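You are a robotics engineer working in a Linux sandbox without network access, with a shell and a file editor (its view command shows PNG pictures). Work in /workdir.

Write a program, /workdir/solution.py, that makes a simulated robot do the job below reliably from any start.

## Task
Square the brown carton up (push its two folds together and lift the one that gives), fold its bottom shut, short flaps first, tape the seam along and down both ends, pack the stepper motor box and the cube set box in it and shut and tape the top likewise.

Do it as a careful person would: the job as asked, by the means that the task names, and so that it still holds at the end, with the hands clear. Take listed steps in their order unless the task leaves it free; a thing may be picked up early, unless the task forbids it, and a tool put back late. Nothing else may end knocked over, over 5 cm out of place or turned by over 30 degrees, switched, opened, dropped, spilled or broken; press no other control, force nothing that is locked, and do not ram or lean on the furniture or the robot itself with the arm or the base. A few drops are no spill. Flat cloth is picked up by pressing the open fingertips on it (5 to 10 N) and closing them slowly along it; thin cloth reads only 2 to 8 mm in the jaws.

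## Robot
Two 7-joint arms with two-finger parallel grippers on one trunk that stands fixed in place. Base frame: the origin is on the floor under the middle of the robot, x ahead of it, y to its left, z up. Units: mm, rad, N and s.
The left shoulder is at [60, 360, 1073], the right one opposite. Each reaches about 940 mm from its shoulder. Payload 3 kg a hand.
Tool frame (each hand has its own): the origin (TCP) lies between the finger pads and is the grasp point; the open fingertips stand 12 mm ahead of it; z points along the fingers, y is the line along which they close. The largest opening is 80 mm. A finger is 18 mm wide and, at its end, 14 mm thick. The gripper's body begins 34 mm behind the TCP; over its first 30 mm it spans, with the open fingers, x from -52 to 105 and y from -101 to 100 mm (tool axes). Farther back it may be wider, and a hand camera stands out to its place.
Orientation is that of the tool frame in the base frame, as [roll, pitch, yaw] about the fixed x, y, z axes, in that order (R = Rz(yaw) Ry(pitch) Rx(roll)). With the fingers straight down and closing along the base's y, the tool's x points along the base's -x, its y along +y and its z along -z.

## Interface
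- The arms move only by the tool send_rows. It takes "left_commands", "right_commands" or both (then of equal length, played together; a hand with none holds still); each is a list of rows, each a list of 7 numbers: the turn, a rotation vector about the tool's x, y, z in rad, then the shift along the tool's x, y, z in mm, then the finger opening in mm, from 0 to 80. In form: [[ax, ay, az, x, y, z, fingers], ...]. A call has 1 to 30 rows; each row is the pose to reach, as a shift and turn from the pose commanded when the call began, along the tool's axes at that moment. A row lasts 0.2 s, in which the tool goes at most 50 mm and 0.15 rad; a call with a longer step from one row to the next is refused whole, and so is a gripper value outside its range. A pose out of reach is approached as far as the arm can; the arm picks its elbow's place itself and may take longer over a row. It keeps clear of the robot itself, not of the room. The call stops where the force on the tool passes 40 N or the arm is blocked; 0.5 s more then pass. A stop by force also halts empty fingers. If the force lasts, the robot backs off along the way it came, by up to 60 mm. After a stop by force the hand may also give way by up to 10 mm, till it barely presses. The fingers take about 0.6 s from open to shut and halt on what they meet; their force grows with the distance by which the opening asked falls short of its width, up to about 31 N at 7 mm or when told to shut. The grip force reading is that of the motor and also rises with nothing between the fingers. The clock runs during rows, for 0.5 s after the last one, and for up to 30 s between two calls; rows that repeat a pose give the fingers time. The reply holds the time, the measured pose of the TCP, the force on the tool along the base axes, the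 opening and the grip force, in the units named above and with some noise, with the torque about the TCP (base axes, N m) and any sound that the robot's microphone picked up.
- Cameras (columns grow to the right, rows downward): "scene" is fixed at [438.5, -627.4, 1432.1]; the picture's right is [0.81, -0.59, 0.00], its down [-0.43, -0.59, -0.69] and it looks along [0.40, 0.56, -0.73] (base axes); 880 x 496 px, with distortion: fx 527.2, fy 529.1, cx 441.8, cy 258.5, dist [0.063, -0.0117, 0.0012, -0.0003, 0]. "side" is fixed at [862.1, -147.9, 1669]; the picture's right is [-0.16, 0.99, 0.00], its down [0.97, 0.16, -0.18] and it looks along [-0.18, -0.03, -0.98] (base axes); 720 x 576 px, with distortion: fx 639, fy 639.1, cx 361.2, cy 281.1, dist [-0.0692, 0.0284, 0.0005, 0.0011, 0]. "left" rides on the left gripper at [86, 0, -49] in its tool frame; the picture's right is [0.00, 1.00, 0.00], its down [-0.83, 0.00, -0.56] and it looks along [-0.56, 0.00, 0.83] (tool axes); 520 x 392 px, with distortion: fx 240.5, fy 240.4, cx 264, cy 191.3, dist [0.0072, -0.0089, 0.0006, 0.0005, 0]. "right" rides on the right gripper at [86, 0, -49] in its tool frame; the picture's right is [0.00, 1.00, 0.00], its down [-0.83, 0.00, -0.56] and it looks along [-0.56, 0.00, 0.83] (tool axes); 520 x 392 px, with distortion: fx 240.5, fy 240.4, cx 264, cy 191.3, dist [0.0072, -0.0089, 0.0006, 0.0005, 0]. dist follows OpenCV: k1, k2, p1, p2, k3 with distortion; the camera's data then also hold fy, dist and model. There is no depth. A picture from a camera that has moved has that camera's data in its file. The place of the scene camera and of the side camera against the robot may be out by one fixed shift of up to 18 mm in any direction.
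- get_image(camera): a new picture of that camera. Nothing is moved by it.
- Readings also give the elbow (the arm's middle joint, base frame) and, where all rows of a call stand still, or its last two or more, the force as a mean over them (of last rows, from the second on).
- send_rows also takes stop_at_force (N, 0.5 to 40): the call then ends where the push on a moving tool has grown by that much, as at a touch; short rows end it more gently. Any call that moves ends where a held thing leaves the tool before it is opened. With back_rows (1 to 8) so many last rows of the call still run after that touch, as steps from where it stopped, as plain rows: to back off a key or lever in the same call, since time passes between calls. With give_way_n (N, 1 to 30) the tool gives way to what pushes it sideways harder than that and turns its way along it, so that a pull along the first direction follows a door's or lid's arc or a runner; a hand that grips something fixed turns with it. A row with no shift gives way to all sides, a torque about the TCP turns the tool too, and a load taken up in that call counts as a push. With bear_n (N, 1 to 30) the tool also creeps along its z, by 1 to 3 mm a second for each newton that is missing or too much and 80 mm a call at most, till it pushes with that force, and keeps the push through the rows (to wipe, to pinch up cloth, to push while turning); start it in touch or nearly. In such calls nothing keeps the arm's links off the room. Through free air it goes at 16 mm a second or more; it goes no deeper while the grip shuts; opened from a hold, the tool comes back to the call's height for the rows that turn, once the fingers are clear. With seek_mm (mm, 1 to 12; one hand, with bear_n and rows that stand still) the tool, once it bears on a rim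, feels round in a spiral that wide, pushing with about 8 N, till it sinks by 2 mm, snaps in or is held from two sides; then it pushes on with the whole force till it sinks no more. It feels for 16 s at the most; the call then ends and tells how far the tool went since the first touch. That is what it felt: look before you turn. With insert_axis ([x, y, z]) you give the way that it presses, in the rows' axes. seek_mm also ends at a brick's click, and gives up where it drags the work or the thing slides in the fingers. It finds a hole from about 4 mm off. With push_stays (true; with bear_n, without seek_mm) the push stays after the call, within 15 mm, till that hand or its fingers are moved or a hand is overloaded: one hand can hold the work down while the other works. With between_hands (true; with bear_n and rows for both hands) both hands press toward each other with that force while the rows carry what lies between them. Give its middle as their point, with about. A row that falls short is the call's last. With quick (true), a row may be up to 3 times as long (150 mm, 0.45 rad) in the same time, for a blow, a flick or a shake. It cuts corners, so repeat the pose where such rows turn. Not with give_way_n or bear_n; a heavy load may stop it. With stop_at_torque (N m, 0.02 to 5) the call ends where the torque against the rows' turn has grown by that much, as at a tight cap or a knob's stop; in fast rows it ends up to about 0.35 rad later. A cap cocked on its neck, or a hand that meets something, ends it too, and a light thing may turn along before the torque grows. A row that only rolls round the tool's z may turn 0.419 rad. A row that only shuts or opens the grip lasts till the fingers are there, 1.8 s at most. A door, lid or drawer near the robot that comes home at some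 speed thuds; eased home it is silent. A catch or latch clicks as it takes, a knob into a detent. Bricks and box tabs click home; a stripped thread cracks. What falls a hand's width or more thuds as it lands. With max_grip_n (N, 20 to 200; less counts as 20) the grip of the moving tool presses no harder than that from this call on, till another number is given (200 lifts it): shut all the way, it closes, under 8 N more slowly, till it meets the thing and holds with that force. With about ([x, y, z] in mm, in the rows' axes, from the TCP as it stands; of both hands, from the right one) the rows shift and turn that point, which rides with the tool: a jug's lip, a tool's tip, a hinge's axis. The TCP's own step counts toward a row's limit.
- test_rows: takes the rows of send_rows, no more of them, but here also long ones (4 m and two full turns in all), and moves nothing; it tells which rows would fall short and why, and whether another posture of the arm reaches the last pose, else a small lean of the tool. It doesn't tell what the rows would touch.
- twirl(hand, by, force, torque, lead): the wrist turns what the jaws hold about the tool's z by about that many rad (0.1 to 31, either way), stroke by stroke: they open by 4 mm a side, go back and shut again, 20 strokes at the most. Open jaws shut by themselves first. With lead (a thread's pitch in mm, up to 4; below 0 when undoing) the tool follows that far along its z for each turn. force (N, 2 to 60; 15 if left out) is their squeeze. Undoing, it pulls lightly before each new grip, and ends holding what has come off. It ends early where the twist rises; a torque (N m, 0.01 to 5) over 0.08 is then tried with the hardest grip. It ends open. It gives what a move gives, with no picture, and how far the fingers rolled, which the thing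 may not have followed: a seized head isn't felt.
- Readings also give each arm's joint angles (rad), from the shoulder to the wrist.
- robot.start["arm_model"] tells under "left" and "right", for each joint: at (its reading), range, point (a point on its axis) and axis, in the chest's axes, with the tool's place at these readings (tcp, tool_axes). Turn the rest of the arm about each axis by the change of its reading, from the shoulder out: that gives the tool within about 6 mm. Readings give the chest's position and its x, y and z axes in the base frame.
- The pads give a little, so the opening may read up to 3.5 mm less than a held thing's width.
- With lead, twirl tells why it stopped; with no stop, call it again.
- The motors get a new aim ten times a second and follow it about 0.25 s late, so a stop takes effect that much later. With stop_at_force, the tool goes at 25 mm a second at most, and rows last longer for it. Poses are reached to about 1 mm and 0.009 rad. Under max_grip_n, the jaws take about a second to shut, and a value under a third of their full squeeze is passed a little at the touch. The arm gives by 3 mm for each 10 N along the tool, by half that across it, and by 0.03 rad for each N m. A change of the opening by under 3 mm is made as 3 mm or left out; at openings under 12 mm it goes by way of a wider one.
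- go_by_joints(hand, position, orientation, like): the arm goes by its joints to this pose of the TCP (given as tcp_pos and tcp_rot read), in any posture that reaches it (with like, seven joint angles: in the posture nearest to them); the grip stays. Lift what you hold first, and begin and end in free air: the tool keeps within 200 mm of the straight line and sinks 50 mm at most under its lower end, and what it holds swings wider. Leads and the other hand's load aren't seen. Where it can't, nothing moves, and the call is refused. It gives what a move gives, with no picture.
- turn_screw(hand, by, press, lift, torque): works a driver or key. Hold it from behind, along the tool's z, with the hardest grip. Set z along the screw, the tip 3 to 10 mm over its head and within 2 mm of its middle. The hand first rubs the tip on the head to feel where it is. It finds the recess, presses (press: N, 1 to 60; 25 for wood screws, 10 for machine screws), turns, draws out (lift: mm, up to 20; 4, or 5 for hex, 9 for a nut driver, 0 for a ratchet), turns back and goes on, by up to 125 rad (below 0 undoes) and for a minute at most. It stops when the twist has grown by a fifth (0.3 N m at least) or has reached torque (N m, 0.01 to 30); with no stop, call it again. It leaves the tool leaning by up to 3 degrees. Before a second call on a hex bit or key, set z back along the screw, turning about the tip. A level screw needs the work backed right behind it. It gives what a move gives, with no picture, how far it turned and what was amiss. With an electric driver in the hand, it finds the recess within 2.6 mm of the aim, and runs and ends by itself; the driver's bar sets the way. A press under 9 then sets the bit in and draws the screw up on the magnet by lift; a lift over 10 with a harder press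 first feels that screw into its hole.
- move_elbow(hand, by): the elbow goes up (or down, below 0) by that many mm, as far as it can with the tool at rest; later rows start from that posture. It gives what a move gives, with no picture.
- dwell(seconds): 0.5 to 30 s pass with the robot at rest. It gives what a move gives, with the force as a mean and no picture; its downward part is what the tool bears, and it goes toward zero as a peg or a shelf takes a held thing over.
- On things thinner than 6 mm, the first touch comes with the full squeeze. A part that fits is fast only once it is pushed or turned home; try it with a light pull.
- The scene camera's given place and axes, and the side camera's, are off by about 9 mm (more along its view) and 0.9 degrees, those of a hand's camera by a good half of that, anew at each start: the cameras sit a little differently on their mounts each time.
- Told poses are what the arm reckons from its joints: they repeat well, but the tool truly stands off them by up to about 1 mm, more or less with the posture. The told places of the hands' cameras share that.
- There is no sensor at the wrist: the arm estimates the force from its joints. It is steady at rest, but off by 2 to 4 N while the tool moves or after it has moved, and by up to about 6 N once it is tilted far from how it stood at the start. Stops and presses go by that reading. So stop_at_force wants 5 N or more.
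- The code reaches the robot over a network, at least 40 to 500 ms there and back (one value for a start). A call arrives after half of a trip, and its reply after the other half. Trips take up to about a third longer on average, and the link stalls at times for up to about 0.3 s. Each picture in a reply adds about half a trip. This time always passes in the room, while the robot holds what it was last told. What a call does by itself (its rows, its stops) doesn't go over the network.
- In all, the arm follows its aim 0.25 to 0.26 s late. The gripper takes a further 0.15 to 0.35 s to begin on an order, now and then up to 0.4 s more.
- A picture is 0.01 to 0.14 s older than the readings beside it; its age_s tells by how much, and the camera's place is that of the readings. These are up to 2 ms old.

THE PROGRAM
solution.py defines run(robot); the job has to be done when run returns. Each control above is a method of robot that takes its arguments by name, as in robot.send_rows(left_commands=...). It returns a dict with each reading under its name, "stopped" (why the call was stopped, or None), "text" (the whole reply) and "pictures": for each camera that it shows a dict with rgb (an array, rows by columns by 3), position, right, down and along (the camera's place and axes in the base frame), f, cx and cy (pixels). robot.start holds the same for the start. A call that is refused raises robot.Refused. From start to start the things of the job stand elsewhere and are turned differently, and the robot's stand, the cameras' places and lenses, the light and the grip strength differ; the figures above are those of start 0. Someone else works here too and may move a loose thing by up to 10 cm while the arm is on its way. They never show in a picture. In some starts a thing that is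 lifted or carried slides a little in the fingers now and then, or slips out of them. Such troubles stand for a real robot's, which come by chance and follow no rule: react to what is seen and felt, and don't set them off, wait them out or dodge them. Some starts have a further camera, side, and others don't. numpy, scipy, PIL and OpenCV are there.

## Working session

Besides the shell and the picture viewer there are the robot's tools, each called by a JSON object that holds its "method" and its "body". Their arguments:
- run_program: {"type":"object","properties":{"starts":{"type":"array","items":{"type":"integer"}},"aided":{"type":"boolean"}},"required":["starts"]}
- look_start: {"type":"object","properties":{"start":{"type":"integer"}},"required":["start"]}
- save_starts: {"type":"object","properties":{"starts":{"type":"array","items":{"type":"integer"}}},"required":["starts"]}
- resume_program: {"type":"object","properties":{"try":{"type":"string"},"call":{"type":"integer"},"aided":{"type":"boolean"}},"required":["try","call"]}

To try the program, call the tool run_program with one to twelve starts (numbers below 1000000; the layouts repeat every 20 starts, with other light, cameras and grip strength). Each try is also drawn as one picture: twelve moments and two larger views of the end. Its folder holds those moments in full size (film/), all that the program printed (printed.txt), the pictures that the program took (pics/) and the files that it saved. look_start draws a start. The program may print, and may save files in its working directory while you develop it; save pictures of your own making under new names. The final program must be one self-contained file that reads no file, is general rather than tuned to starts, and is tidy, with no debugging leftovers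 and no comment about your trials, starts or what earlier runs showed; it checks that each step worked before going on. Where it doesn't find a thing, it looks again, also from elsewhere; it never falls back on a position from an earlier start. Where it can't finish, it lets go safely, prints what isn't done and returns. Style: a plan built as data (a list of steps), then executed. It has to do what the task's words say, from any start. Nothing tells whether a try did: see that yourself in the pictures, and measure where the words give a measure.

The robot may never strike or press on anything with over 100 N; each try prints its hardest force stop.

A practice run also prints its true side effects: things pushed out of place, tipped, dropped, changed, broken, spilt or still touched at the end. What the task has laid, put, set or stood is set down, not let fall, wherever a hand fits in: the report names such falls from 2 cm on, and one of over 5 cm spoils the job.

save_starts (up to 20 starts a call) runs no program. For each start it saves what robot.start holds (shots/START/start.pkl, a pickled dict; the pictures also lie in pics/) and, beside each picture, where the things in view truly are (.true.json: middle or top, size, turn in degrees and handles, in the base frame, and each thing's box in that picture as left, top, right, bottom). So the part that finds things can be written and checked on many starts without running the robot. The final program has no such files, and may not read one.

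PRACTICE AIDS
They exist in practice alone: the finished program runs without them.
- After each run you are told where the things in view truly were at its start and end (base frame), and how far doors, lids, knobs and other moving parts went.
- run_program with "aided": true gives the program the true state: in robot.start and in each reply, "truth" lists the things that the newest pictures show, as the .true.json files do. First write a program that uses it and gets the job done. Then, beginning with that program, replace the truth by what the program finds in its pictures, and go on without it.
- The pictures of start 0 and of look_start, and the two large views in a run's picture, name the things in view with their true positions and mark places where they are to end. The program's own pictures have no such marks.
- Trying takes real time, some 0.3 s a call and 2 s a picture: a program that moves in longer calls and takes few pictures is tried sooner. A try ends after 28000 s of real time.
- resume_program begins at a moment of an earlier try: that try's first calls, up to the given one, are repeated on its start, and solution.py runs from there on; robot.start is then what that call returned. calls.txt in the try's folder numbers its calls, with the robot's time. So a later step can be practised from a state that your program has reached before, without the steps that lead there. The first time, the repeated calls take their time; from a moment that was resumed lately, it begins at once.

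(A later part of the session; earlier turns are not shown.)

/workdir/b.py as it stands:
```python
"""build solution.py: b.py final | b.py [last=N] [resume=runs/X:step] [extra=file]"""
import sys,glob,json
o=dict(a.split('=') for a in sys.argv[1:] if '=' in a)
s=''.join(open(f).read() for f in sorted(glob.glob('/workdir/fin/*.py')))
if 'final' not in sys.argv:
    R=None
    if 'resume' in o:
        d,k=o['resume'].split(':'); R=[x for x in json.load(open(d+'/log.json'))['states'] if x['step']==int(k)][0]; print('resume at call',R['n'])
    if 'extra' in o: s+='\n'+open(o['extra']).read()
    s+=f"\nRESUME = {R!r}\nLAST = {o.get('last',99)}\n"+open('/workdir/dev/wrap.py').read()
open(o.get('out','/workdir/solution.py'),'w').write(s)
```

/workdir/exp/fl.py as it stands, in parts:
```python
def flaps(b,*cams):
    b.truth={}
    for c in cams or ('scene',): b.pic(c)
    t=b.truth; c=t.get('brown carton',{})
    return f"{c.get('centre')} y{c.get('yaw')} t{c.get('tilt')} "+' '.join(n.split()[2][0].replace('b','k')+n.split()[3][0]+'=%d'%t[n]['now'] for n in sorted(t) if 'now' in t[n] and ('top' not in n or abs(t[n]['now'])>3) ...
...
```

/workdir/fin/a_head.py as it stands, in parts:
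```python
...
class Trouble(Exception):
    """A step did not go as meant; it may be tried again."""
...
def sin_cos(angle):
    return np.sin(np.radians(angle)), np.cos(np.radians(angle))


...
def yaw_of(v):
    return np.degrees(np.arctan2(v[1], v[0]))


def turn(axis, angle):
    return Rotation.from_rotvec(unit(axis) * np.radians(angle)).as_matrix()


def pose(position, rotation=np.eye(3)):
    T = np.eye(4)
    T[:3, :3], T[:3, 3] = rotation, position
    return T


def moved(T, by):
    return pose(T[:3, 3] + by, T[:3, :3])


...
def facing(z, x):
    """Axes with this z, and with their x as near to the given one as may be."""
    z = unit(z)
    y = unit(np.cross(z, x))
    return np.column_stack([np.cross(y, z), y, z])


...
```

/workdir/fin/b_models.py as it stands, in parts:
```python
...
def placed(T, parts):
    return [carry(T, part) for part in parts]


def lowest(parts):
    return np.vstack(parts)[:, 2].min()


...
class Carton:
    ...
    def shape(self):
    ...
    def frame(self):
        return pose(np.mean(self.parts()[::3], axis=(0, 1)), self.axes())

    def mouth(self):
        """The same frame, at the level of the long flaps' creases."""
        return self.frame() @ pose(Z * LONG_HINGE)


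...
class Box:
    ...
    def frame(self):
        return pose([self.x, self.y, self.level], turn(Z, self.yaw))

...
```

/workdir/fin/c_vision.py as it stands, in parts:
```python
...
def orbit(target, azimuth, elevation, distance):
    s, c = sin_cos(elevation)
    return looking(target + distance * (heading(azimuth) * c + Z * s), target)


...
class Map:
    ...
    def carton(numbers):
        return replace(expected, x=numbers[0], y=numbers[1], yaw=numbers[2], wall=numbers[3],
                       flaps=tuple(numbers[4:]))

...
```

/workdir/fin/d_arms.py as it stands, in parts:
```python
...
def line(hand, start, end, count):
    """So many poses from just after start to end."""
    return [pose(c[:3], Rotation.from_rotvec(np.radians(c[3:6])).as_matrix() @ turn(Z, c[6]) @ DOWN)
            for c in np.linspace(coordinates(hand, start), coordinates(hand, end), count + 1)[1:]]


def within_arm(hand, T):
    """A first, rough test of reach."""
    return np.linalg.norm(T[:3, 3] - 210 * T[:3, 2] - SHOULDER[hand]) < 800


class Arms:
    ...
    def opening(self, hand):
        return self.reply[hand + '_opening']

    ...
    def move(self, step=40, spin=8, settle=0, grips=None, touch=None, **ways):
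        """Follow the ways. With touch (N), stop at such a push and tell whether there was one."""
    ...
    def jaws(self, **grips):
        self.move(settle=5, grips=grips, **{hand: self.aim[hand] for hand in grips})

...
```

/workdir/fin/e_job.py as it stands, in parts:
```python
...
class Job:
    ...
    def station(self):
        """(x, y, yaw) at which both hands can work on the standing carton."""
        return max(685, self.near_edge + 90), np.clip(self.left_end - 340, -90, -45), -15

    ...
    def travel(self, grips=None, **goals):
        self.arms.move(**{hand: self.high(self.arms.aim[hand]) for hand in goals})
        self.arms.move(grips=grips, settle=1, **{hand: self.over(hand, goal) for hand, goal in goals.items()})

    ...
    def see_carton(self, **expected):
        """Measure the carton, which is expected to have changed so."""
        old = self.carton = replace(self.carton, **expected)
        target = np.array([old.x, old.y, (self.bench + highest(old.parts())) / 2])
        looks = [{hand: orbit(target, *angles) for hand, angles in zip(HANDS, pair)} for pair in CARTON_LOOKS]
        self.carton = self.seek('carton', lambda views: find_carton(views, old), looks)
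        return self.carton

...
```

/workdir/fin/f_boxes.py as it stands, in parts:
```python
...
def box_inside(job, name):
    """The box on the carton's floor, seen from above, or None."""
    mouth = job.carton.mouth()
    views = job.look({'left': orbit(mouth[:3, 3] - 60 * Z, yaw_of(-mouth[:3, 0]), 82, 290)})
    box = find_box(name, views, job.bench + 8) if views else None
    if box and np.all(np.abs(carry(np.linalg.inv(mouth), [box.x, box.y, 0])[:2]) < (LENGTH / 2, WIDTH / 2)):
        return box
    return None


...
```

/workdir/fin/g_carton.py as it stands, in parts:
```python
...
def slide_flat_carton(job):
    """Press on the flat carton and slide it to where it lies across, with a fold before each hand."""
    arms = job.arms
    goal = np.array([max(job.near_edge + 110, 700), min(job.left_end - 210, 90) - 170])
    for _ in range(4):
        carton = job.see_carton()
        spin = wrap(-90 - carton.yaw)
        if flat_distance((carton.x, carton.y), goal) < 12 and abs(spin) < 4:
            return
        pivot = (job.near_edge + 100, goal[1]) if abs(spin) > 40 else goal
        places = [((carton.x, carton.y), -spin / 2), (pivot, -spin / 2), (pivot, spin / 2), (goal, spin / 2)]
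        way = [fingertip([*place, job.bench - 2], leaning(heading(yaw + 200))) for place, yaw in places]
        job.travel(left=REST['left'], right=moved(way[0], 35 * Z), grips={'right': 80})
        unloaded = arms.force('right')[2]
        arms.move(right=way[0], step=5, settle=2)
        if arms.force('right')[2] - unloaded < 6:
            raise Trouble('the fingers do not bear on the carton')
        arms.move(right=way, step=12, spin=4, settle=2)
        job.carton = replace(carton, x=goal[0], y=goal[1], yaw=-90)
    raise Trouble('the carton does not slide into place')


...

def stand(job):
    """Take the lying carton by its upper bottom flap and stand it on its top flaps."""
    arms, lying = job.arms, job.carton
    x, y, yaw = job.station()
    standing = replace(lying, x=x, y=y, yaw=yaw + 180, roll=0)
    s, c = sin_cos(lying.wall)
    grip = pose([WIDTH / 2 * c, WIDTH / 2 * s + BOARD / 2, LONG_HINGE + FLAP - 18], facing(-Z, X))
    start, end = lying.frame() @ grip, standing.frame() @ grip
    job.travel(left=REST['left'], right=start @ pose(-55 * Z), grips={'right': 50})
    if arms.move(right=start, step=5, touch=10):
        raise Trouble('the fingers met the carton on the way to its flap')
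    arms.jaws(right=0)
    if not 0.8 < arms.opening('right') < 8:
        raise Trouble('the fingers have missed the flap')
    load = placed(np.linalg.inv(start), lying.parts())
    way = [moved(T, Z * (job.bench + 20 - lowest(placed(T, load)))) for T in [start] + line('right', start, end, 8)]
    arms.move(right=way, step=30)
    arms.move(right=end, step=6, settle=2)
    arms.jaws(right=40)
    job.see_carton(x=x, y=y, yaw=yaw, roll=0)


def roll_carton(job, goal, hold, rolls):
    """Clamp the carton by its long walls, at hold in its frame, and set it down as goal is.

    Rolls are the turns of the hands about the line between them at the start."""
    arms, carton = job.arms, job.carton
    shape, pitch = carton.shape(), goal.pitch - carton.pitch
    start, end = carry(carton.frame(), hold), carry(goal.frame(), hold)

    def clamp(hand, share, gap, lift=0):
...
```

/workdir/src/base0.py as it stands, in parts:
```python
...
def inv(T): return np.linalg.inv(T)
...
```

```bash
cd /workdir; python - <<'E'
s=open('fin/g_carton.py').read()
a=s.index("def stand(job)"); b=s.index("def roll_carton")
s=s[:a]+'''def stand(job):
    """Take the lying carton by its upper bottom flap and stand it on its top flaps."""
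    arms, lying = job.arms, job.carton
    x, y, yaw = job.station()
    s, c = sin_cos(lying.wall)

    def grip(bend):
        """The hand comes aslant, so it bends the flap outward; in the air most of that springs back."""
        crease = pose([WIDTH / 2 * c, WIDTH / 2 * s + BOARD / 2, LONG_HINGE], turn(X, -bend))
        return crease @ pose(Z * (FLAP - 18), facing(-Z, X))

    start, end = lying.frame() @ grip(24), replace(lying, x=x, y=y, yaw=yaw + 180, roll=0).frame() @ grip(8)
    job.travel(left=REST['left'], right=start @ pose(-50 * Z), grips={'right': 80})
    if arms.move(right=start, step=5, touch=10):
        raise Trouble('the fingers met the carton on the way to its flap')
    arms.jaws(right=0)
    if not 0.8 < arms.opening('right') < 8:
        raise Trouble('the fingers have missed the flap')
    load = placed(np.linalg.inv(grip(8)), lying.shape())
    way = [moved(T, Z * (job.bench + 18 - lowest(placed(T, load)))) for T in [start] + line('right', start, end, 8)]
    arms.move(right=way, step=30)
    arms.move(right=end, step=6, settle=2)
    arms.jaws(right=40)
    job.see_carton(x=x, y=y, yaw=yaw, roll=0)


'''+s[b:]
s=s.replace("max(job.near_edge + 110, 700)","max(job.near_edge + 110, 712)")
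open('fin/g_carton.py','w').write(s)
s=open('fin/f_boxes.py').read()
s=s.replace("orbit(mouth[:3, 3] - 60 * Z, yaw_of(-mouth[:3, 0]), 82, 290)","orbit(mouth[:3, 3] - 60 * Z, job.carton.yaw + 40, 83, 280)")
open('fin/f_boxes.py','w').write(s)
E
python dev/dry2.py 15 2>&1 | grep -v "roll_carton\|'cam', 'cam'" | cut -c1-220| tail -40; LAST=4 python dev/dry2.py 0 1 3 4 5 6 7 8 9 10 11 12 13 14 16 17 18 19 2>&1 | grep -v "joints\|calls" | uniq | cut -c1-170
```

```text
=== layout 15
   take stepper motor box left [727. 267. 776.   0.  -0.   0.  88.]
   take cube set box left [ 793.  129.  761.   35.  -28.    0. -128.]
trace fold_short_flaps   #104  {} (17, 'wr', 'fore') l m0.89 [613. -26. 892.] [ 0.7  0.5 -0.1  2.  -0.2  0.3  0.5] r m0.17 [752. -63. 889.] [ 0.3  0.8  0.1  1.4 -0.2  0.9 -2.3]
travel look seek see_carton   #108  {} (22, 'wr', 'fore') l m1.02 [620. -28. 995.] [ 0.7  0.3 -0.1  1.9 -0.1  0.6  0.5] r m0.46 [761. -65. 994.] [ 0.3  0.7  0.2  1.3 -0.2  1.1 -2.4]
   take stepper motor box left [ 600.  357.  790.    0.   -0.    0. -180.]
   take cube set box left [765. 357. 769.   0. -18.   0.   0.]
The carton is packed, shut and taped.
calls 283
=== layout 0
travel look seek see_box   #19  {} (257, 'hand', 'hand') l m0.02 [763.  18. 962.] [ 0.5  1.  -0.   0.8  0.   1.4 -0. ] r m0.64 [ 500. -360. 1080.] [ 0.  -0.3 -0.   2.4 -0
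   take cube set box left [ 712.   58.  761.    0.   -0.    0. -135.]
   take stepper motor box left [ 821.  -16.  776.    6.  -45.    0. -172.]
The carton is packed, shut and taped.
=== layout 1
   take cube set box left [819. 147. 761.   3. -20.   0.   9.]
   take stepper motor box left [792.  -9. 776.  -1. -20.   0.  -2.]
The carton is packed, shut and taped.
=== layout 3
travel look seek see_box   #19  {} (278, 'hand', 'hand') l m0.06 [769.  37. 962.] [ 0.4  1.  -0.   0.9  0.   1.4 -0. ] r m0.64 [ 500. -360. 1080.] [ 0.  -0.3 -0.   2.4 -0
   take stepper motor box left [824.   6. 776.   1. -20.   0.   2.]
take_box take_box shift_box <genexpr>   #27  {} (317, 'fore', 'hand') l m0.03 [824.   6. 776.] [ 0.5  1.3 -0.1  0.8 -0.1  0.7  0.6]
jaws take_box take_box shift_box   #28  {} (333, 'l7', 'hand') l m0.03 [824.   6. 776.] [ 0.5  1.3 -0.1  0.8 -0.1  0.7  0.6]
   take cube set box left [739.  -8. 761.   0.  -0.   0.  84.]
The carton is packed, shut and taped.
=== layout 4
   take stepper motor box left [ 893.  152.  776.   25.  -37.    0. -146.]
take_box take_box shift_box <genexpr>   #28  {} (385, 'l7', 'hand') l m0.00 [893. 152. 776.] [ 0.5  1.4 -0.5  0.8 -0.4  0.6 -1.7]
jaws take_box take_box shift_box   #29  {} (404, 'l7', 'hand') l m0.00 [893. 152. 776.] [ 0.5  1.4 -0.5  0.8 -0.4  0.6 -1.7]
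carry_box shift_box <genexpr> stow_boxes   #30  {} (396, 'l7', 'hand') l m0.04 [681. 350. 796.] [ 0.1  1.1 -0.1  1.   0.1  1.8 -0.1]
   take cube set box left [679.  76. 761.   0.  -0.   0.  93.]
The carton is packed, shut and taped.
=== layout 5
   take cube set box left [ 680.   98.  761.    0.   -0.    0. -180.]
   take stepper motor box left [765.   2. 776. -18.  -8.   0. -67.]
The carton is packed, shut and taped.
=== layout 6
   take cube set box left [ 739.   56.  761.    0.   -0.    0. -148.]
draw_box_nearer <genexpr> stow_boxes   #41  {} (489, 'l7', 'hand') l m0.00 [929. 154. 799.] [ 0.2  1.4  0.1  0.8 -0.3  0.  -2.9]
draw_box_nearer <genexpr> stow_boxes   #42  {} (506, 'l7', 'hand') l m0.08 [850. 216. 799.] [ 0.3  1.1 -0.3  1.4 -0.7 -0.3 -2.3]
   take stepper motor box left [848. 217. 776.  -7. -19.   0. -21.]
The carton is packed, shut and taped.
=== layout 7
   take stepper motor box left [868. 113. 776.  -5. -19.   0. -14.]
   take cube set box left [ 721.   61.  761.    0.   -0.    0. -120.]
The carton is packed, shut and taped.
=== layout 8
   take cube set box left [817. 210. 761.   0.  -0.   0. -45.]
   take stepper motor box left [ 881.  102.  776.  -17.  -42.    0. -202.]
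The carton is packed, shut and taped.
=== layout 9
   take cube set box left [ 816.  277.  761.    0.   -0.    0. -204.]
   take stepper motor box left [628.  -1. 776.   0.  -0.   0. -29.]
The carton is packed, shut and taped.
=== layout 10
   take stepper motor box left [ 759.  201.  776.    0.   -0.    0. -143.]
   take cube set box left [769.  86. 761.  12. -16.   0.  37.]
The carton is packed, shut and taped.
=== layout 11
   take cube set box left [ 744.  247.  761.  -19.    7.    0. -112.]
   take stepper motor box left [766. 132. 776. -11. -17.   0. -32.]
The carton is packed, shut and taped.
=== layout 12
   take cube set box left [749. 199. 761. -30.  -1.   0.  92.]
draw_box_nearer <genexpr> stow_boxes   #49  {} (399, 'hand', 'l7') r m0.00 [893. -39. 799.] [ 0.3  1.4  0.1  0.8 -0.4  0.  -2.9]
draw_box_nearer <genexpr> stow_boxes   #50  {} (329, 'hand', 'l7') r m0.02 [829.  38. 799.] [ 0.5  1.3 -0.2  1.  -0.6 -0.1 -2.3]
   take stepper motor box left [826.  39. 776.  -1. -20.   0.  -3.]
The carton is packed, shut and taped.
=== layout 13
   take stepper motor box left [784. 151. 776.   0.  -0.   0.   9.]
   take cube set box left [691. 102. 761.   0.  -0.   0.  98.]
The carton is packed, shut and taped.
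=== layout 14
travel look seek see_box   #19  {} (390, 'hand', 'fore') l m0.64 [ 500.  360. 1080.] [-0.  -0.3  0.   2.4  0.   1.1 -0. ] r m0.04 [ 802. -117.  962.] [ 0.3  1.  -0.   0.8
   take cube set box left [734. -76. 761.  10. -17.   0.  29.]
   take stepper motor box right [ 862. -100.  776.   10.  -17.    0.   29.]
carry_box shift_box <genexpr> stow_boxes   #41  {} (199, 'hand', 'l7') r m0.02 [738. 154. 784.] [ 0.7  1.3 -0.   0.8 -0.   0.7  0.2]
carry_box shift_box <genexpr> stow_boxes   #42  {} (207, 'hand', 'l7') r m0.00 [738. 154. 777.] [ 0.7  1.3 -0.   0.8 -0.   0.7  0.2]
jaws shift_box <genexpr> stow_boxes   #43  {} (209, 'hand', 'l7') r m0.00 [738. 154. 777.] [ 0.7  1.3 -0.   0.8 -0.   0.7  0.2]
travel look seek see_box   #44  {} (172, 'hand', 'l7') l m0.64 [ 500.  360. 1080.] [ 0.2 -0.3 -0.2  2.4 -0.1  1.1  0. ] r m0.07 [738. 154. 864.] [ 0.7  1.1 -0.   0.9 -0. 
   take stepper motor box left [749. 160. 776.   0.  -0.   0.  29.]
The carton is packed, shut and taped.
=== layout 16
   take stepper motor box left [708. 118. 776.   0.  -0.   0. -27.]
   take cube set box left [ 790.  -76.  761.    3.  -30.    0. -174.]
take_box take_box shift_box <genexpr>   #39  {} (222, 'l7', 'hand') l m0.03 [790. -76. 761.] [ 0.6  1.3 -0.1  0.8 -0.4  0.6 -2.1]
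jaws take_box take_box shift_box   #40  {} (248, 'l7', 'hand') l m0.03 [790. -76. 761.] [ 0.6  1.3 -0.1  0.8 -0.4  0.6 -2.1]
The carton is packed, shut and taped.
=== layout 17
   take cube set box left [776. 192. 761.   0.  -0.   0. -41.]
   take stepper motor box left [811.  39. 776.   7. -19.   0.  21.]
The carton is packed, shut and taped.
=== layout 18
   take cube set box left [852. 219. 761. -18.  -8.   0. -65.]
   take stepper motor box left [ 700.  -24.  776.    0.   -0.    0. -205.]
The carton is packed, shut and taped.
=== layout 19
   take cube set box left [632.  69. 761.   0.  -0.   0. -76.]
   take stepper motor box left [ 733.  -12.  776.    0.   -0.    0. -103.]
The carton is packed, shut and taped.
```

```bash
cd /workdir; sed -i 's/SHOULDER\[hand\]) < 800/SHOULDER[hand]) < 790/' fin/d_arms.py; python b.py; python -c "import solution"
```

```text
(no output)
```

{"method": "run_program", "body": {"starts": [15,0,6,8], "aided": true}}

```text
start 15: the program ran to its end; ended at 326 s after 163 calls; force stops 0; side effects: kit carton right bottom is still touched; picture: runs/033_start15/film.png
truly, at the start (base frame, mm): brown carton middle [693.0, -51.0, 742.0], turned -97.0 degrees; stepper motor box middle [727.0, 267.0, 765.0], turned -92.0 degrees; brown carton inside top [653.0, -46.0, 813.0], turned -97.0 degrees; cube set box middle [880.0, 78.0, 755.0], turned 52.0 degrees; brown carton back bottom flap middle [595.0, -180.0, 751.0], turned to 0.0 degrees (shut 90.0, open 0.0); brown carton back wall middle [675.0, -190.0, 751.0], turned to 178.0 degrees (shut 90.0, open 0.0); brown carton right wall middle [672.0, -220.0, 744.0], turned to 2.0 degrees (shut 90.0, open 0.0); brown carton back top flap middle [756.0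, -200.0, 751.0], turned to 0.0 degrees (shut 90.0, open 0.0); brown carton front bottom flap middle [612.0, -41.0, 742.0], turned to 0.0 degrees (shut 90.0, open 0.0); brown carton right top flap middle [749.0, -229.0, 744.0], turned to -0.0 degrees (shut 90.0, open 0.0); brown carton left bottom flap middle [619.0, -12.0, 748.0], turned to 0.0 degrees (shut 90.0, open 0.0); brown carton left wall middle [696.0, -21.0, 748.0], turned to 2.0 degrees (shut 90.0, open 0.0); brown carton front top flap middle [773.0, -61.0, 742.0], turned to 0.0 degrees (shut 90.0, open 0.0); brown carton left top flap middle [773.0, -31.0, 748.0], turned to 0.0 degrees (shut 90.0, open 0.0)
truly, at the end (base frame, mm): brown carton middle [684.0, 30.0, 856.0], turned 167.0 degrees; stepper motor box middle [597.0, 342.0, 765.0], turned 180.0 degrees; brown carton inside top [668.0, -40.0, 896.0], turned 167.0 degrees; cube set box middle [796.0, 342.0, 755.0], turned 0.0 degrees; brown carton right bottom flap middle [596.0, -26.0, 905.0], turned to 79.7 degrees (shut 90.0, open 0.0); brown carton right wall middle [563.0, -15.0, 856.0], turned to 84.7 degrees (shut 90.0, open 0.0); brown carton back bottom flap middle [636.0, -124.0, 933.0], turned to -30.3 degrees (shut 90.0, open 0.0); brown carton front bottom flap middle [688.0, 48.0, 933.0], turned to -30.7 degrees (shut 90.0, open 0.0); brown carton back wall middle [640.0, -107.0, 856.0], turned to 95.3 degrees (shut 90.0, open 0.0); brown carton left bottom flap middle [745.0, -56.0, 929.0], turned to 29.3 degrees (shut 90.0, open 0.0); brown carton right top flap middle [563.0, -15.0, 779.0], turned to 0.1 degrees (shut 90.0, open 0.0); brown carton left wall middle [761.0, -61.0, 856.0], turned to 84.7 degrees (shut 90.0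, open 0.0); brown carton back top flap middle [640.0, -106.0, 775.0], turned to 1.1 degrees (shut 90.0, open 0.0); brown carton front top flap middle [684.0, 30.0, 775.0], turned to 0.8 degrees (shut 90.0, open 0.0); brown carton left top flap middle [761.0, -61.0, 779.0], turned to 0.0 degrees (shut 90.0, open 0.0)
truly, parts that move: brown carton back bottom flap turns from 90 (shut) to 0 (open) degrees: 0 at the start, -30.5 to 0 on the way, -30.3 at the end; brown carton back wall turns from 90 (shut) to 0 (open) degrees: 178 at the start, 45 to 178 on the way, 95.3 at the end; brown carton right wall turns from 90 (shut) to 0 (open) degrees: 2 at the start, 2 to 135 on the way, 84.7 at the end; brown carton back top flap turns from 90 (shut) to 0 (open) degrees: 0 at the start, 0 to 1.3 on the way, 1.1 at the end; brown carton front bottom flap turns from 90 (shut) to 0 (open) degrees: 0 at the start, -32.7 to 0.1 on the way, -30.7 at the end; brown carton right top flap turns from 90 (shut) to 0 (open) degrees: -0 at the start, -0 to 0.1 on the way, 0.1 at the end; brown carton left bottom flap turns from 90 (shut) to 0 (open) degrees: 0 at the start, 0 to 57.2 on the way, 29.3 at the end; brown carton left wall turns from 90 (shut) to 0 (open) degrees: 2 at the start, 2 to 135 on the way, 84.7 at the end
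#136 fold the short bottom flaps: stopped in row 17 (left hand): the arm was blocked (hand on something outside).
#138 The left hand is held up: a pose is out of reach.
#146 fold the short bottom flaps: a pose is out of reach.
#148 The left hand is held up: a pose is out of reach.
#156 fold the short bottom flaps: a pose is out of reach.
#158 The left hand is held up: a pose is out of reach.
#163 Not done: fold the short bottom flaps; fold the long bottom flaps; tape the bottom; turn the carton over; spread the long top flaps; pack the stepper motor box; pack the

start 0: the program ran to its end; ended at 411 s after 160 calls; force stops 0; side effects: kit carton right bottom is still touched; picture: runs/033_start0/film.png
truly, at the start (base frame, mm): brown carton middle [774.0, -180.0, 742.0], turned -122.0 degrees; stepper motor box middle [830.0, -15.0, 765.0], turned 98.0 degrees; brown carton inside top [740.0, -159.0, 813.0], turned -122.0 degrees; cube set box middle [712.0, 58.0, 755.0], turned 45.0 degrees; brown carton back bottom flap middle [631.0, -256.0, 751.0], turned to 0.0 degrees (shut 90.0, open 0.0); brown carton right bottom flap middle [618.0, -283.0, 744.0], turned to -0.0 degrees (shut 90.0, open 0.0); brown carton right wall middle [684.0, -324.0, 744.0], turned to 2.0 degrees (shut 90.0, open 0.0); brown carton back wall middle [700.0, -299.0, 751.0], turned to 178.0 degrees (shut 90.0, open 0.0); brown carton front bottom flap middle [705.0, -137.0, 742.0], turned to 0.0 degrees (shut 90.0, open 0.0); brown carton left bottom flap middle [724.0, -113.0, 748.0], turned to 0.0 degrees (shut 90.0, open 0.0); brown carton right top flap middle [750.0, -365.0, 744.0], turned to -0.0 degrees (shut 90.0, open 0.0); brown carton back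 top flap middle [769.0, -342.0, 751.0], turned to 0.0 degrees (shut 90.0, open 0.0); brown carton left wall middle [790.0, -154.0, 748.0], turned to 2.0 degrees (shut 90.0, open 0.0); brown carton front top flap middle [843.0, -223.0, 742.0], turned to 0.0 degrees (shut 90.0, open 0.0); brown carton left top flap middle [855.0, -195.0, 748.0], turned to 0.0 degrees (shut 90.0, open 0.0)
truly, at the end (base frame, mm): brown carton middle [707.0, 21.0, 856.0], turned -178.0 degrees; stepper motor box middle [795.0, 248.0, 765.0], turned 0.0 degrees; brown carton inside top [710.0, -51.0, 896.0], turned -178.0 degrees; cube set box middle [643.0, 247.0, 755.0], turned 0.0 degrees; brown carton right bottom flap middle [612.0, -60.0, 921.0], turned to 50.9 degrees (shut 90.0, open 0.0); brown carton right wall middle [586.0, -52.0, 856.0], turned to 71.2 degrees (shut 90.0, open 0.0); brown carton front bottom flap middle [706.0, 39.0, 933.0], turned to -30.4 degrees (shut 90.0, open 0.0); brown carton back bottom flap middle [669.0, -135.0, 933.0], turned to -29.8 degrees (shut 90.0, open 0.0); brown carton back wall middle [668.0, -117.0, 856.0], turned to 108.8 degrees (shut 90.0, open 0.0); brown carton left bottom flap middle [770.0, -39.0, 928.0], turned to 32.7 degrees (shut 90.0, open 0.0); brown carton right top flap middle [586.0, -52.0, 779.0], turned to 0.1 degrees (shut 90.0, open 0.0); brown carton back top flap middle [668.0, -117.0, 775.0], turned to 1.0 degrees (shut 90.0, open 0.0); brown carton front top flap middle [707.0, 20.0, 775.0], turned to 0.6 degrees (shut 90.0, open 0.0); brown carton left wall middle [789.0, -45.0, 856.0], turned to 71.2 degrees (shut 90.0, open 0.0); brown carton left top flap middle [789.0, -45.0, 779.0], turned to 0.0 degrees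 (shut 90.0, open 0.0)
truly, parts that move: brown carton back bottom flap turns from 90 (shut) to 0 (open) degrees: 0 at the start, -30 to 0 on the way, -29.8 at the end; brown carton right bottom flap turns from 90 (shut) to 0 (open) degrees: -0 at the start, -0 to 67.6 on the way, 50.9 at the end; brown carton right wall turns from 90 (shut) to 0 (open) degrees: 2 at the start, 2 to 135 on the way, 71.2 at the end; brown carton back wall turns from 90 (shut) to 0 (open) degrees: 178 at the start, 45 to 178 on the way, 108.8 at the end; brown carton front bottom flap turns from 90 (shut) to 0 (open) degrees: 0 at the start, -35.5 to 0.1 on the way, -30.4 at the end; brown carton left bottom flap turns from 90 (shut) to 0 (open) degrees: 0 at the start, 0 to 58.7 on the way, 32.7 at the end; brown carton right top flap turns from 90 (shut) to 0 (open) degrees: -0 at the start, -0 to 0.1 on the way, 0.1 at the end; brown carton back top flap turns from 90 (shut) to 0 (open) degrees: 0 at the start, 0 to 2.4 on the way, 1 at the end
#118 spread the long bottom flaps: a pose is out of reach.
#133 fold the short bottom flaps: a pose is out of reach.
#135 The left hand is held up: a pose is out of reach.
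#143 fold the short bottom flaps: a pose is out of reach.
#145 The left hand is held up: a pose is out of reach.
#153 fold the short bottom flaps: a pose is out of reach.
#155 The left hand is held up: stopped in row 1 (left hand): the arm was blocked (hand on something outside).
#160 Not done: fold the short bottom flaps; fold the long bottom flaps; tape the bottom; turn the carton over; spread the long top flaps; pack the stepper motor box; pack the

start 6: the program ran to its end; ended at 210 s after 222 calls; force stops 0; side effects: none; picture: runs/033_start6/film.png
truly, at the start (base frame, mm): brown carton middle [767.0, -137.0, 742.0], turned -105.0 degrees; stepper motor box middle [932.0, 153.0, 765.0], turned 69.0 degrees; brown carton inside top [729.0, -127.0, 813.0], turned -105.0 degrees; cube set box middle [739.0, 56.0, 755.0], turned 32.0 degrees; brown carton back bottom flap middle [653.0, -252.0, 751.0], turned to 0.0 degrees (shut 90.0, open 0.0); brown carton back wall middle [732.0, -273.0, 751.0], turned to 178.0 degrees (shut 90.0, open 0.0); brown carton front bottom flap middle [689.0, -117.0, 742.0], turned to 0.0 degrees (shut 90.0, open 0.0); brown carton left bottom flap middle [700.0, -88.0, 748.0], turned to 0.0 degrees (shut 90.0, open 0.0); brown carton left wall middle [775.0, -108.0, 748.0], turned to 2.0 degrees (shut 90.0, open 0.0); brown carton back top flap middle [811.0, -293.0, 751.0], turned to 0.0 degrees (shut 90.0, open 0.0); brown carton front top flap middle [846.0, -158.0, 742.0], turned to 0.0 degrees (shut 90.0, open 0.0); brown carton left top flap middle [850.0, -128.0, 748.0], turned to 0.0 degrees (shut 90.0, open 0.0)
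truly, at the end (base frame, mm): brown carton middle [767.0, -137.0, 742.0], turned -105.0 degrees; stepper motor box middle [932.0, 153.0, 765.0], turned 69.0 degrees; brown carton inside top [729.0, -127.0, 813.0], turned -105.0 degrees; cube set box middle [644.0, 298.0, 755.0], turned 0.0 degrees; brown carton back bottom flap middle [653.0, -252.0, 751.0], turned to 0.0 degrees (shut 90.0, open 0.0); brown carton back wall middle [732.0, -273.0, 751.0], turned to 178.0 degrees (shut 90.0, open 0.0)
truly, parts that move: brown carton back bottom flap turns from 90 (shut) to 0 (open) degrees: 0 at the start, 0 to 0 on the way, 0 at the end; brown carton back wall turns from 90 (shut) to 0 (open) degrees: 178 at the start, 178 to 178 on the way, 178 at the end; brown carton front bottom flap turns from 90 (shut) to 0 (open) degrees: 0 at the start, 0 to 0 on the way, 0 at the end; brown carton left bottom flap turns from 90 (shut) to 0 (open) degrees: 0 at the start, 0 to 0 on the way, 0 at the end; brown carton left wall turns from 90 (shut) to 0 (open) degrees: 2 at the start, 2 to 2 on the way, 2 at the end; brown carton back top flap turns from 90 (shut) to 0 (open) degrees: 0 at the start, 0 to 0 on the way, 0 at the end; brown carton front top flap turns from 90 (shut) to 0 (open) degrees: 0 at the start, 0 to 0 on the way, 0 at the end; brown carton left top flap turns from 90 (shut) to 0 (open) degrees: 0 at the start, 0 to 0 on the way, 0 at the end
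#66 move the boxes out of the way: no hand can take the stepper motor box.
#96 move the boxes out of the way: no hand can take the stepper motor box.
#126 move the boxes out of the way: no hand can take the stepper motor box.
#156 move the boxes out of the way: no hand can take the stepper motor box.
#186 move the boxes out of the way: no hand can take the stepper motor box.
#216 move the boxes out of the way: no hand can take the stepper motor box.
#222 Not done: move the boxes out of the way; slide the flat carton into reach; square the carton; stand it bottom up; spread the long bottom flaps; fold the short bottom flap

start 8: the program ran to its end; ended at 436 s after 244 calls; force stops 3, the hardest at 40 N; side effects: kit carton right bottom is still touched; picture: runs/033_start8/film.png
truly, at the start (base frame, mm): stepper motor box middle [889.0, 99.0, 765.0], turned 68.0 degrees; brown carton inside top [755.0, -138.0, 813.0], turned 119.0 degrees; cube set box middle [817.0, 210.0, 755.0], turned -45.0 degrees; brown carton left top flap middle [668.0, -221.0, 748.0], turned to 0.0 degrees (shut 90.0, open 0.0); brown carton front top flap middle [650.0, -197.0, 742.0], turned to 0.0 degrees (shut 90.0, open 0.0); brown carton back top flap middle [581.0, -75.0, 751.0], turned to 0.0 degrees (shut 90.0, open 0.0); brown carton left wall middle [735.0, -183.0, 748.0], turned to 2.0 degrees (shut 90.0, open 0.0); brown carton right top flap middle [570.0, -46.0, 744.0], turned to -0.0 degrees (shut 90.0, open 0.0); brown carton back wall middle [652.0, -35.0, 751.0], turned to 178.0 degrees (shut 90.0, open 0.0); brown carton right wall middle [638.0, -9.0, 744.0], turned to 2.0 degrees (shut 90.0, open 0.0); brown carton right bottom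 flap middle [705.0, 29.0, 744.0], turned to -0.0 degrees (shut 90.0, open 0.0); brown carton back bottom flap middle [723.0, 5.0, 751.0], turned to 0.0 degrees (shut 90.0, open 0.0); brown carton left bottom flap middle [803.0, -146.0, 748.0], turned to 0.0 degrees (shut 90.0, open 0.0); brown carton front bottom flap middle [792.0, -117.0, 742.0], turned to 0.0 degrees (shut 90.0, open 0.0); red tape gun middle [760.0, -493.0, 769.0], turned 22.0 degrees
truly, at the end (base frame, mm): brown carton middle [673.0, 39.0, 856.0], turned 168.0 degrees; stepper motor box middle [745.0, 346.0, 765.0], turned 0.0 degrees; brown carton inside top [659.0, -31.0, 896.0], turned 168.0 degrees; cube set box middle [596.0, 347.0, 755.0], turned 180.0 degrees; brown carton right bottom flap middle [586.0, -19.0, 905.0], turned to 79.6 degrees (shut 90.0, open 0.0); brown carton right wall middle [552.0, -9.0, 856.0], turned to 84.2 degrees (shut 90.0, open 0.0); brown carton back bottom flap middle [627.0, -116.0, 933.0], turned to -30.2 degrees (shut 90.0, open 0.0); brown carton front bottom flap middle [677.0, 57.0, 933.0], turned to -31.4 degrees (shut 90.0, open 0.0); brown carton back wall middle [630.0, -98.0, 856.0], turned to 95.8 degrees (shut 90.0, open 0.0); brown carton left bottom flap middle [733.0, -45.0, 928.0], turned to 32.4 degrees (shut 90.0, open 0.0); brown carton right top flap middle [553.0, -9.0, 779.0], turned to 0.8 degrees (shut 90.0, open 0.0); brown carton left wall middle [751.0, -50.0, 856.0], turned to 84.2 degrees (shut 90.0, open 0.0); brown carton back top flap middle [631.0, -94.0, 775.0], turned to 5.8 degrees (shut 90.0, open 0.0); brown carton front top flap middle [673.0, 39.0, 775.0], turned to 1.0 degrees (shut 90.0, open 0.0); brown carton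 left top flap middle [751.0, -50.0, 779.0], turned to 0.0 degrees (shut 90.0, open 0.0); red tape gun middle [760.0, -493.0, 769.0], turned 22.0 degrees
truly, parts that move: brown carton left top flap turns from 90 (shut) to 0 (open) degrees: 0 at the start, 0 to 0 on the way, 0 at the end; brown carton front top flap turns from 90 (shut) to 0 (open) degrees: 0 at the start, 0 to 3.1 on the way, 1 at the end; brown carton back top flap turns from 90 (shut) to 0 (open) degrees: 0 at the start, 0 to 5.8 on the way, 5.8 at the end; brown carton left wall turns from 90 (shut) to 0 (open) degrees: 2 at the start, 2 to 135 on the way, 84.2 at the end; brown carton right top flap turns from 90 (shut) to 0 (open) degrees: -0 at the start, -0 to 0.9 on the way, 0.8 at the end; brown carton back wall turns from 90 (shut) to 0 (open) degrees: 178 at the start, 45 to 178 on the way, 95.8 at the end; brown carton right wall turns from 90 (shut) to 0 (open) degrees: 2 at the start, 2 to 135 on the way, 84.2 at the end; brown carton right bottom flap turns from 90 (shut) to 0 (open) degrees: -0 at the start, -0 to 81.9 on the way, 79.6 at the end
#57 move the boxes out of the way: the stepper motor box is not where it was.
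#74 move the boxes out of the way: stopped in row 24 (right hand): the force on the tool passed its limit at 40 N (the readings are from after the stop).
#97 move the boxes out of the way: stopped in row 21 (right hand): the force on the tool passed its limit at 40 N (the readings are from after the stop).
#110 move the boxes out of the way: no hand can take the stepper motor box.
#169 square the carton: stopped in row 7 (right hand): the force on the tool passed its limit at 40 N (the readings are from after the stop).
#217 fold the short bottom flaps: a pose is out of reach.
#219 The left hand is held up: a pose is out of reach.
#227 fold the short bottom flaps: stopped in row 18 (left hand): the arm was blocked (hand on something outside).
#229 The left hand is held up: a pose is out of reach.
#237 fold the short bottom flaps: a pose is out of reach.
#239 The left hand is held up: a pose is out of reach.
#244 Not done: fold the short bottom flaps; fold the long bottom flaps; tape the bottom; turn the carton over; spread the long top flaps; pack the stepper motor box; pack the
```

```bash
cd /workdir; grep -v "travel" runs/033_start15/log.txt | sed -n '/STEP 2/,$p' | cut -c1-200 | head -75
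```

```text
#71 STEP 2 slide the flat carton into reach
#74 pic left look see_carton slide_flat_carton C[684,-120.5,746.5] y-97.0 t0 w2 S[597,342,765] y180.0 Q[796,342,755] y0.0 G[850,-500,769] y8.0
#75 pic right look see_carton slide_flat_carton C[684,-120.5,746.5] y-97.0 t0 w2 S[597,342,765] y180.0 Q[796,342,755] y0.0 G[850,-500,769] y8.0
#75 = find_carton C[684.8,-121.1] y-97.1 w2.4 f[2,3,0,0] r90 p0 b740.0 0.3s
#77 113s  slide_flat_carton r[686,-120,764] e[1.5,0.8,13.6] F[-13,-4,24] o80.0 T[-0.27,-0.11,0] 
#78 115s  slide_flat_carton r[715,-79,764] e[3.2,1.3,13.9] F[-3,-2,25] o80.0 T[0,0.11,-0.55] 
#82 pic left look see_carton slide_flat_carton C[713,-80,746.5] y-92.0 t0 w2 S[597,342,765] y180.0 Q[796,342,755] y0.0 G[850,-500,769] y8.0
#83 pic right look see_carton slide_flat_carton C[713,-80,746.5] y-92.0 t0 w2 S[597,342,765] y180.0 Q[796,342,755] y0.0
#83 = find_carton C[713.4,-80.4] y-91.8 w2.5 f[2,4,1,1] r90 p0 b740.0 0.3s
#83 STEP 3 square the carton
#85 125s  feel_bench square l[719,112,758] e[-0.2,-0.6,-0.4] F[1,0,-1] o49.9 T[0.13,0.2,0.11] 
#86 127s  feel_bench square l[721,112,752] e[1.8,-0.7,9.4] F[-4,2,17] o50.3 T[0.11,0.41,0.07] 
#87 128s  feel_bench square l[719,112,755] e[-0.8,-0.3,-0.8] F[-0,-0,-2] o49.9 
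#87 = feel_bench 0.41 0.0s
#88 130s  feel_bench square r[707,-273,758] e[-0.3,0.4,0] F[-1,-1,2] o49.9 
#89 132s  feel_bench square r[709,-274,752] e[1.4,-0.1,9.1] F[-7,-2,16] o50.3 
#90 133s  feel_bench square r[707,-273,755] e[-0,-0,0.1] F[-2,0,-3] o49.9 
#90 = feel_bench 0.11 0.0s
#91 135s  square l[719,112,753] e[-0.6,-0.4,-0.2] F[-0,0,-2] o49.9 r[708,-273,753] e[0.2,-0,0.3] F[-2,1,-1] o49.9 
#92 139s  square l[721,97,764] e[2.7,13.2,-2.1] F[0,25,-3] o49.9 T[0.35,-0.07,-0.33] r[709,-260,753] e[0.6,-14.5,-0.8] F[-2,-27,-2] o49.9 
#93 142s  square l[720,89,814] e[1.1,5.4,0.1] F[2,10,-0] o49.9 T[0.16,0.24,-0.23] r[708,-260,752] e[-0,-5.8,-1.2] F[-0,-10,-4] o49.9 
#94 149s  square l[718,59,876] e[0.3,0.1,0.6] F[0,2,-2] o49.9 T[-0.35,-0.14,0] r[712,-128,893] e[-0.2,-0.6,-0.2] F[-2,-6,-1] o49.9 T[0.4,-0.04,0.01] 
#95 150s  square l[718,59,878] e[0.8,2.1,1.1] F[-1,6,-2] o49.9 T[-0.71,-0.24,0.12] r[712,-116,893] e[-0,-2.4,-0.9] F[0,-8,-1] o49.9 T[0.31,0.14,0] 
#96 171s dwel wait square l[718,59,878] e[0.8,2.1,1] F[-1,6,-2] o49.9 T[-0.69,-0.21,0.11] r[712,-116,893] e[-0.1,-2.3,-0.9] F[-0,-8,-1] o49.9 T[0.32,0.15,-0.04] 
#97 176s  square l[720,104,755] e[1.1,2.1,-0.2] F[1,5,-1] o49.9 T[-0.33,0.02,0.33] r[712,-152,892] e[0.8,-2.4,3.4] F[0,-7,4] o49.9 T[0.41,0.18,-0.04] 
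#98 178s  square l[720,121,758] e[0.2,-1,-0.5] F[1,-0,-0] o49.9 r[710,-194,889] e[0.3,0.3,-0.1] F[-2,1,-0] o49.9 
#102 pic left look see_carton square C[713.5,-37.5,811] y-92.0 t0 w75 S[597,342,765] y180.0 Q[796,342,755] y0.0
#103 pic right look see_carton square C[713.5,-37.5,811] y-92.0 t0 w75 S[597,342,765] y180.0 Q[796,342,755] y0.0
#103 = find_carton C[714.4,-38.5] y-91.6 w74.5 f[2,1,0,0] r90 p0 b740.0 0.4s
#103 STEP 4 stand it bottom up
#105 189s  stand r[620,-55,901] e[0.2,-0.1,-0.2] F[1,0,-2] o80.0 T[0.09,-0.28,-0.09] 
#106 191s  jaws stand r[620,-55,902] e[0.1,-0.1,1.2] F[0,0,0] o5.1 T[0.08,-0.73,-0.22] 
#107 197s  stand r[647,-114,972] e[-0.3,0.3,-0.3] F[-1,-1,-0] o3.1 
#108 199s  stand r[646,-113,957] e[-1,0.5,2.9] F[-4,-1,5] o3.1 
#109 201s  jaws stand r[646,-113,957] e[-1.1,0.5,3] F[-0,-1,-2] o40.2 
#113 pic left look see_carton stand C[674.5,-27,856] y165.0 t90 w86 S[597,342,765] y180.0 Q[796,342,755] y0.0
#114 pic right look see_carton stand C[674.5,-27,856] y165.0 t90 w86 S[597,342,765] y180.0 Q[796,342,755] y0.0
#114 = find_carton C[675.6,-27.6] y-15.3 w87.3 f[-3,1,0,-0] r0 p0 b740.0 0.4s
#114 STEP 5 spread the long bottom flaps
#116 214s  roll_carton centre_carton spread_long_fl l[702,69,857] e[0.1,-0.5,0] F[3,0,-2] o27.7 r[649,-125,857] e[0,-0.4,0.2] F[-1,1,1] o28.5 
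#117 216s  roll_carton centre_carton spread_long_fl l[700,58,857] e[3.3,6.4,0.4] F[5,12,-3] o27.7 T[-0.21,-0.16,-0.06] r[654,-113,857] e[-0.3,-6.3,-0.1] F[-4,-11,2] o28.5 
#118 218s  roll_carton centre_carton spread_long_fl l[700,58,869] e[3.3,6.4,0.2] F[7,11,-4] o27.7 T[-0.26,-0.19,-0.25] r[654,-113,868] e[-0.3,-6.1,-1.1] F[-4,-11,-4] o28.5 T[0.34,0.02,0.26] 
#119 220s  roll_carton centre_carton spread_long_fl l[710,41,869] e[3.5,6.2,-0.3] F[6,13,-3] o27.7 T[-0.4,-0.19,-0.07] r[664,-131,869] e[-0.1,-6.2,-0.4] F[-4,-10,-2] o28.5 
#120 222s  roll_carton centre_carton spread_long_fl l[710,41,858] e[3.9,6.6,0.7] F[7,12,-1] o27.7 r[664,-130,857] e[0.2,-6.1,-0] F[-3,-11,0] o28.5 T[0.15,0.14,0.32] 
#121 223s  roll_carton centre_carton spread_long_fl l[709,44,857] e[0,-1.2,-0.2] F[1,0,-1] o27.7 T[-0.01,-0.39,0.02] r[661,-135,857] e[-0.2,0.3,-0.3] F[1,0,0] o28.5 T[0.13,0.18,0.16] 
#122 224s  roll_carton centre_carton spread_long_fl l[721,88,858] e[0.1,-0.2,0.5] F[1,1,-3] o27.7 T[-0.3,-0.29,-0.01] r[649,-178,857] e[-0.6,0.3,0.3] F[0,3,-1] o28.5 
#126 pic left look see_carton roll_carton centre_carto C[683.5,-44.5,856] y165.0 t90 w87 S[597,342,765] y180.0 Q[796,342,755] y0.0
#127 pic right look see_carton roll_carton centre_carto C[683.5,-44.5,856] y165.0 t90 w87 S[597,342,765] y180.0 Q[796,342,755] y0.0
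#127 = find_carton C[683.8,-45.3] y-15.8 w87.8 f[-3,0,1,0] r0 p0 b740.0 0.5s
#129 241s  trace spread_long_flaps l[694,26,968] e[0.2,0.2,-0.5] F[2,1,-2] o49.9 T[0.01,0.42,0.04] r[674,-116,968] e[-0.3,0.1,-0.3] F[-1,-1,-2] o49.9 
#133 pic left look see_carton spread_long_flaps C[682.5,-45.5,856] y164.0 t90 w88 b(-30,0,-31,-0) S[597,342,765] y180.0 Q[796,342,755] y0.0
#134 pic right look see_carton spread_long_flaps C[682.5,-45.5,856] y164.0 t90 w88 b(-30,0,-31,-0) S[597,342,765] y180.0 Q[796,342,755] y0.0
#134 = find_carton C[683,-45.8] y-16.1 w88.4 f[-29,-0,-30,1] r0 p0 b740.0 0.4s
#134 STEP 6 fold the short bottom flaps
#136 252s  trace fold_short_flaps l[612,-26,934] e[0.5,-1.2,41.4] F[-2,-0,1] o0.0 r[750,-65,940] e[1,-0.4,51.3] F[2,-2,-0] o0.0 STOP stopped in row 17 (left hand): the arm was blocked (hand on somethi
#136 PRINT fold the short bottom flaps: stopped in row 17 (left hand): the arm was blocked (hand on something outside).
#137 254s  jaws withdraw l[612,-26,934] e[0.2,0.4,0.2] F[-1,1,2] o19.9 
#138 PRINT The left hand is held up: a pose is out of reach.
#139 257s go_b ease withdraw l[611,-26,934] e[-0.4,-0.3,-0.4] F[-0,0,-2] o19.9 r[750,-65,939] e[-0.5,0.7,-0.8] F[1,-3,1] o0.0 
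#140 259s  jaws withdraw r[750,-65,938] e[-0.4,0.5,-1.6] F[-0,-2,-1] o19.9 
#143 270s go_b ease withdraw l[611,-26,934] e[-0.4,-0.4,-0.3] F[-0,1,-3] o19.9 r[500,-360,1080] e[-0.3,-0.4,0.1] F[-2,-1,-3] o80.0 T[0.19,-0.16,0.08] 
#146 282s  trace fold_short_flaps l[613,-26,923] e[2.1,-1,30.7] F[-2,-0,-1] o0.0 T[0.01,-0.12,0.27] r[750,-65,934] e[0.6,-0.4,44.9] F[1,-1,1] o0.0 right hand out of reach, approached as far as the arm
#146 PRINT fold the short bottom flaps: a pose is out of reach.
#147 284s  jaws withdraw l[613,-26,923] e[0,-0,0.1] F[-1,0,-0] o19.9 T[0.01,-0.11,0.24] 
#148 PRINT The left hand is held up: a pose is out of reach.
#149 REFUSED go_by_joints it found no way there; nothing moved
#150 287s  jaws withdraw r[750,-65,934] e[-0.1,0,0.1] F[0,-1,1] o19.9 
#153 298s go_b ease withdraw l[613,-26,923] e[0.1,0.1,0.2] F[1,0,-1] o19.9 r[500,-360,1080] e[0.2,-0.2,-0.3] F[-2,1,-1] o80.0 
#156 310s  trace fold_short_flaps l[613,-25,923] e[2.1,-0.2,30.8] F[-1,1,1] o0.0 T[0.02,0.05,0.26] r[750,-65,935] e[0.6,0,46] F[-1,-1,2] o0.0 T[0.27,-0.01,-0.07] right hand out of reach, approached as
#156 PRINT fold the short bottom flaps: a pose is out of reach.
#157 312s  jaws withdraw l[613,-25,923] e[0.1,-0.1,0.1] F[0,1,0] o19.9 
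#158 PRINT The left hand is held up: a pose is out of reach.
#159 314s go_b ease withdraw l[613,-25,923] e[0,0,0.2] F[0,1,0] o19.9 r[750,-65,934] e[0,0,-0.2] F[-1,-1,1] o0.0 T[0.3,-0.03,-0.04] 
#160 315s  jaws withdraw r[750,-65,934] e[-0,-0.1,-0.2] F[-2,-1,0] o19.9 T[0.28,-0.05,-0.06] 
#163 326s go_b ease withdraw l[613,-25,923] e[-0.1,0,0.2] F[1,-0,0] o19.9 r[500,-360,1080] e[0.2,0,0.2] F[-2,-2,-1] o80.0 T[0.22,-0.12,-0.15] 
```

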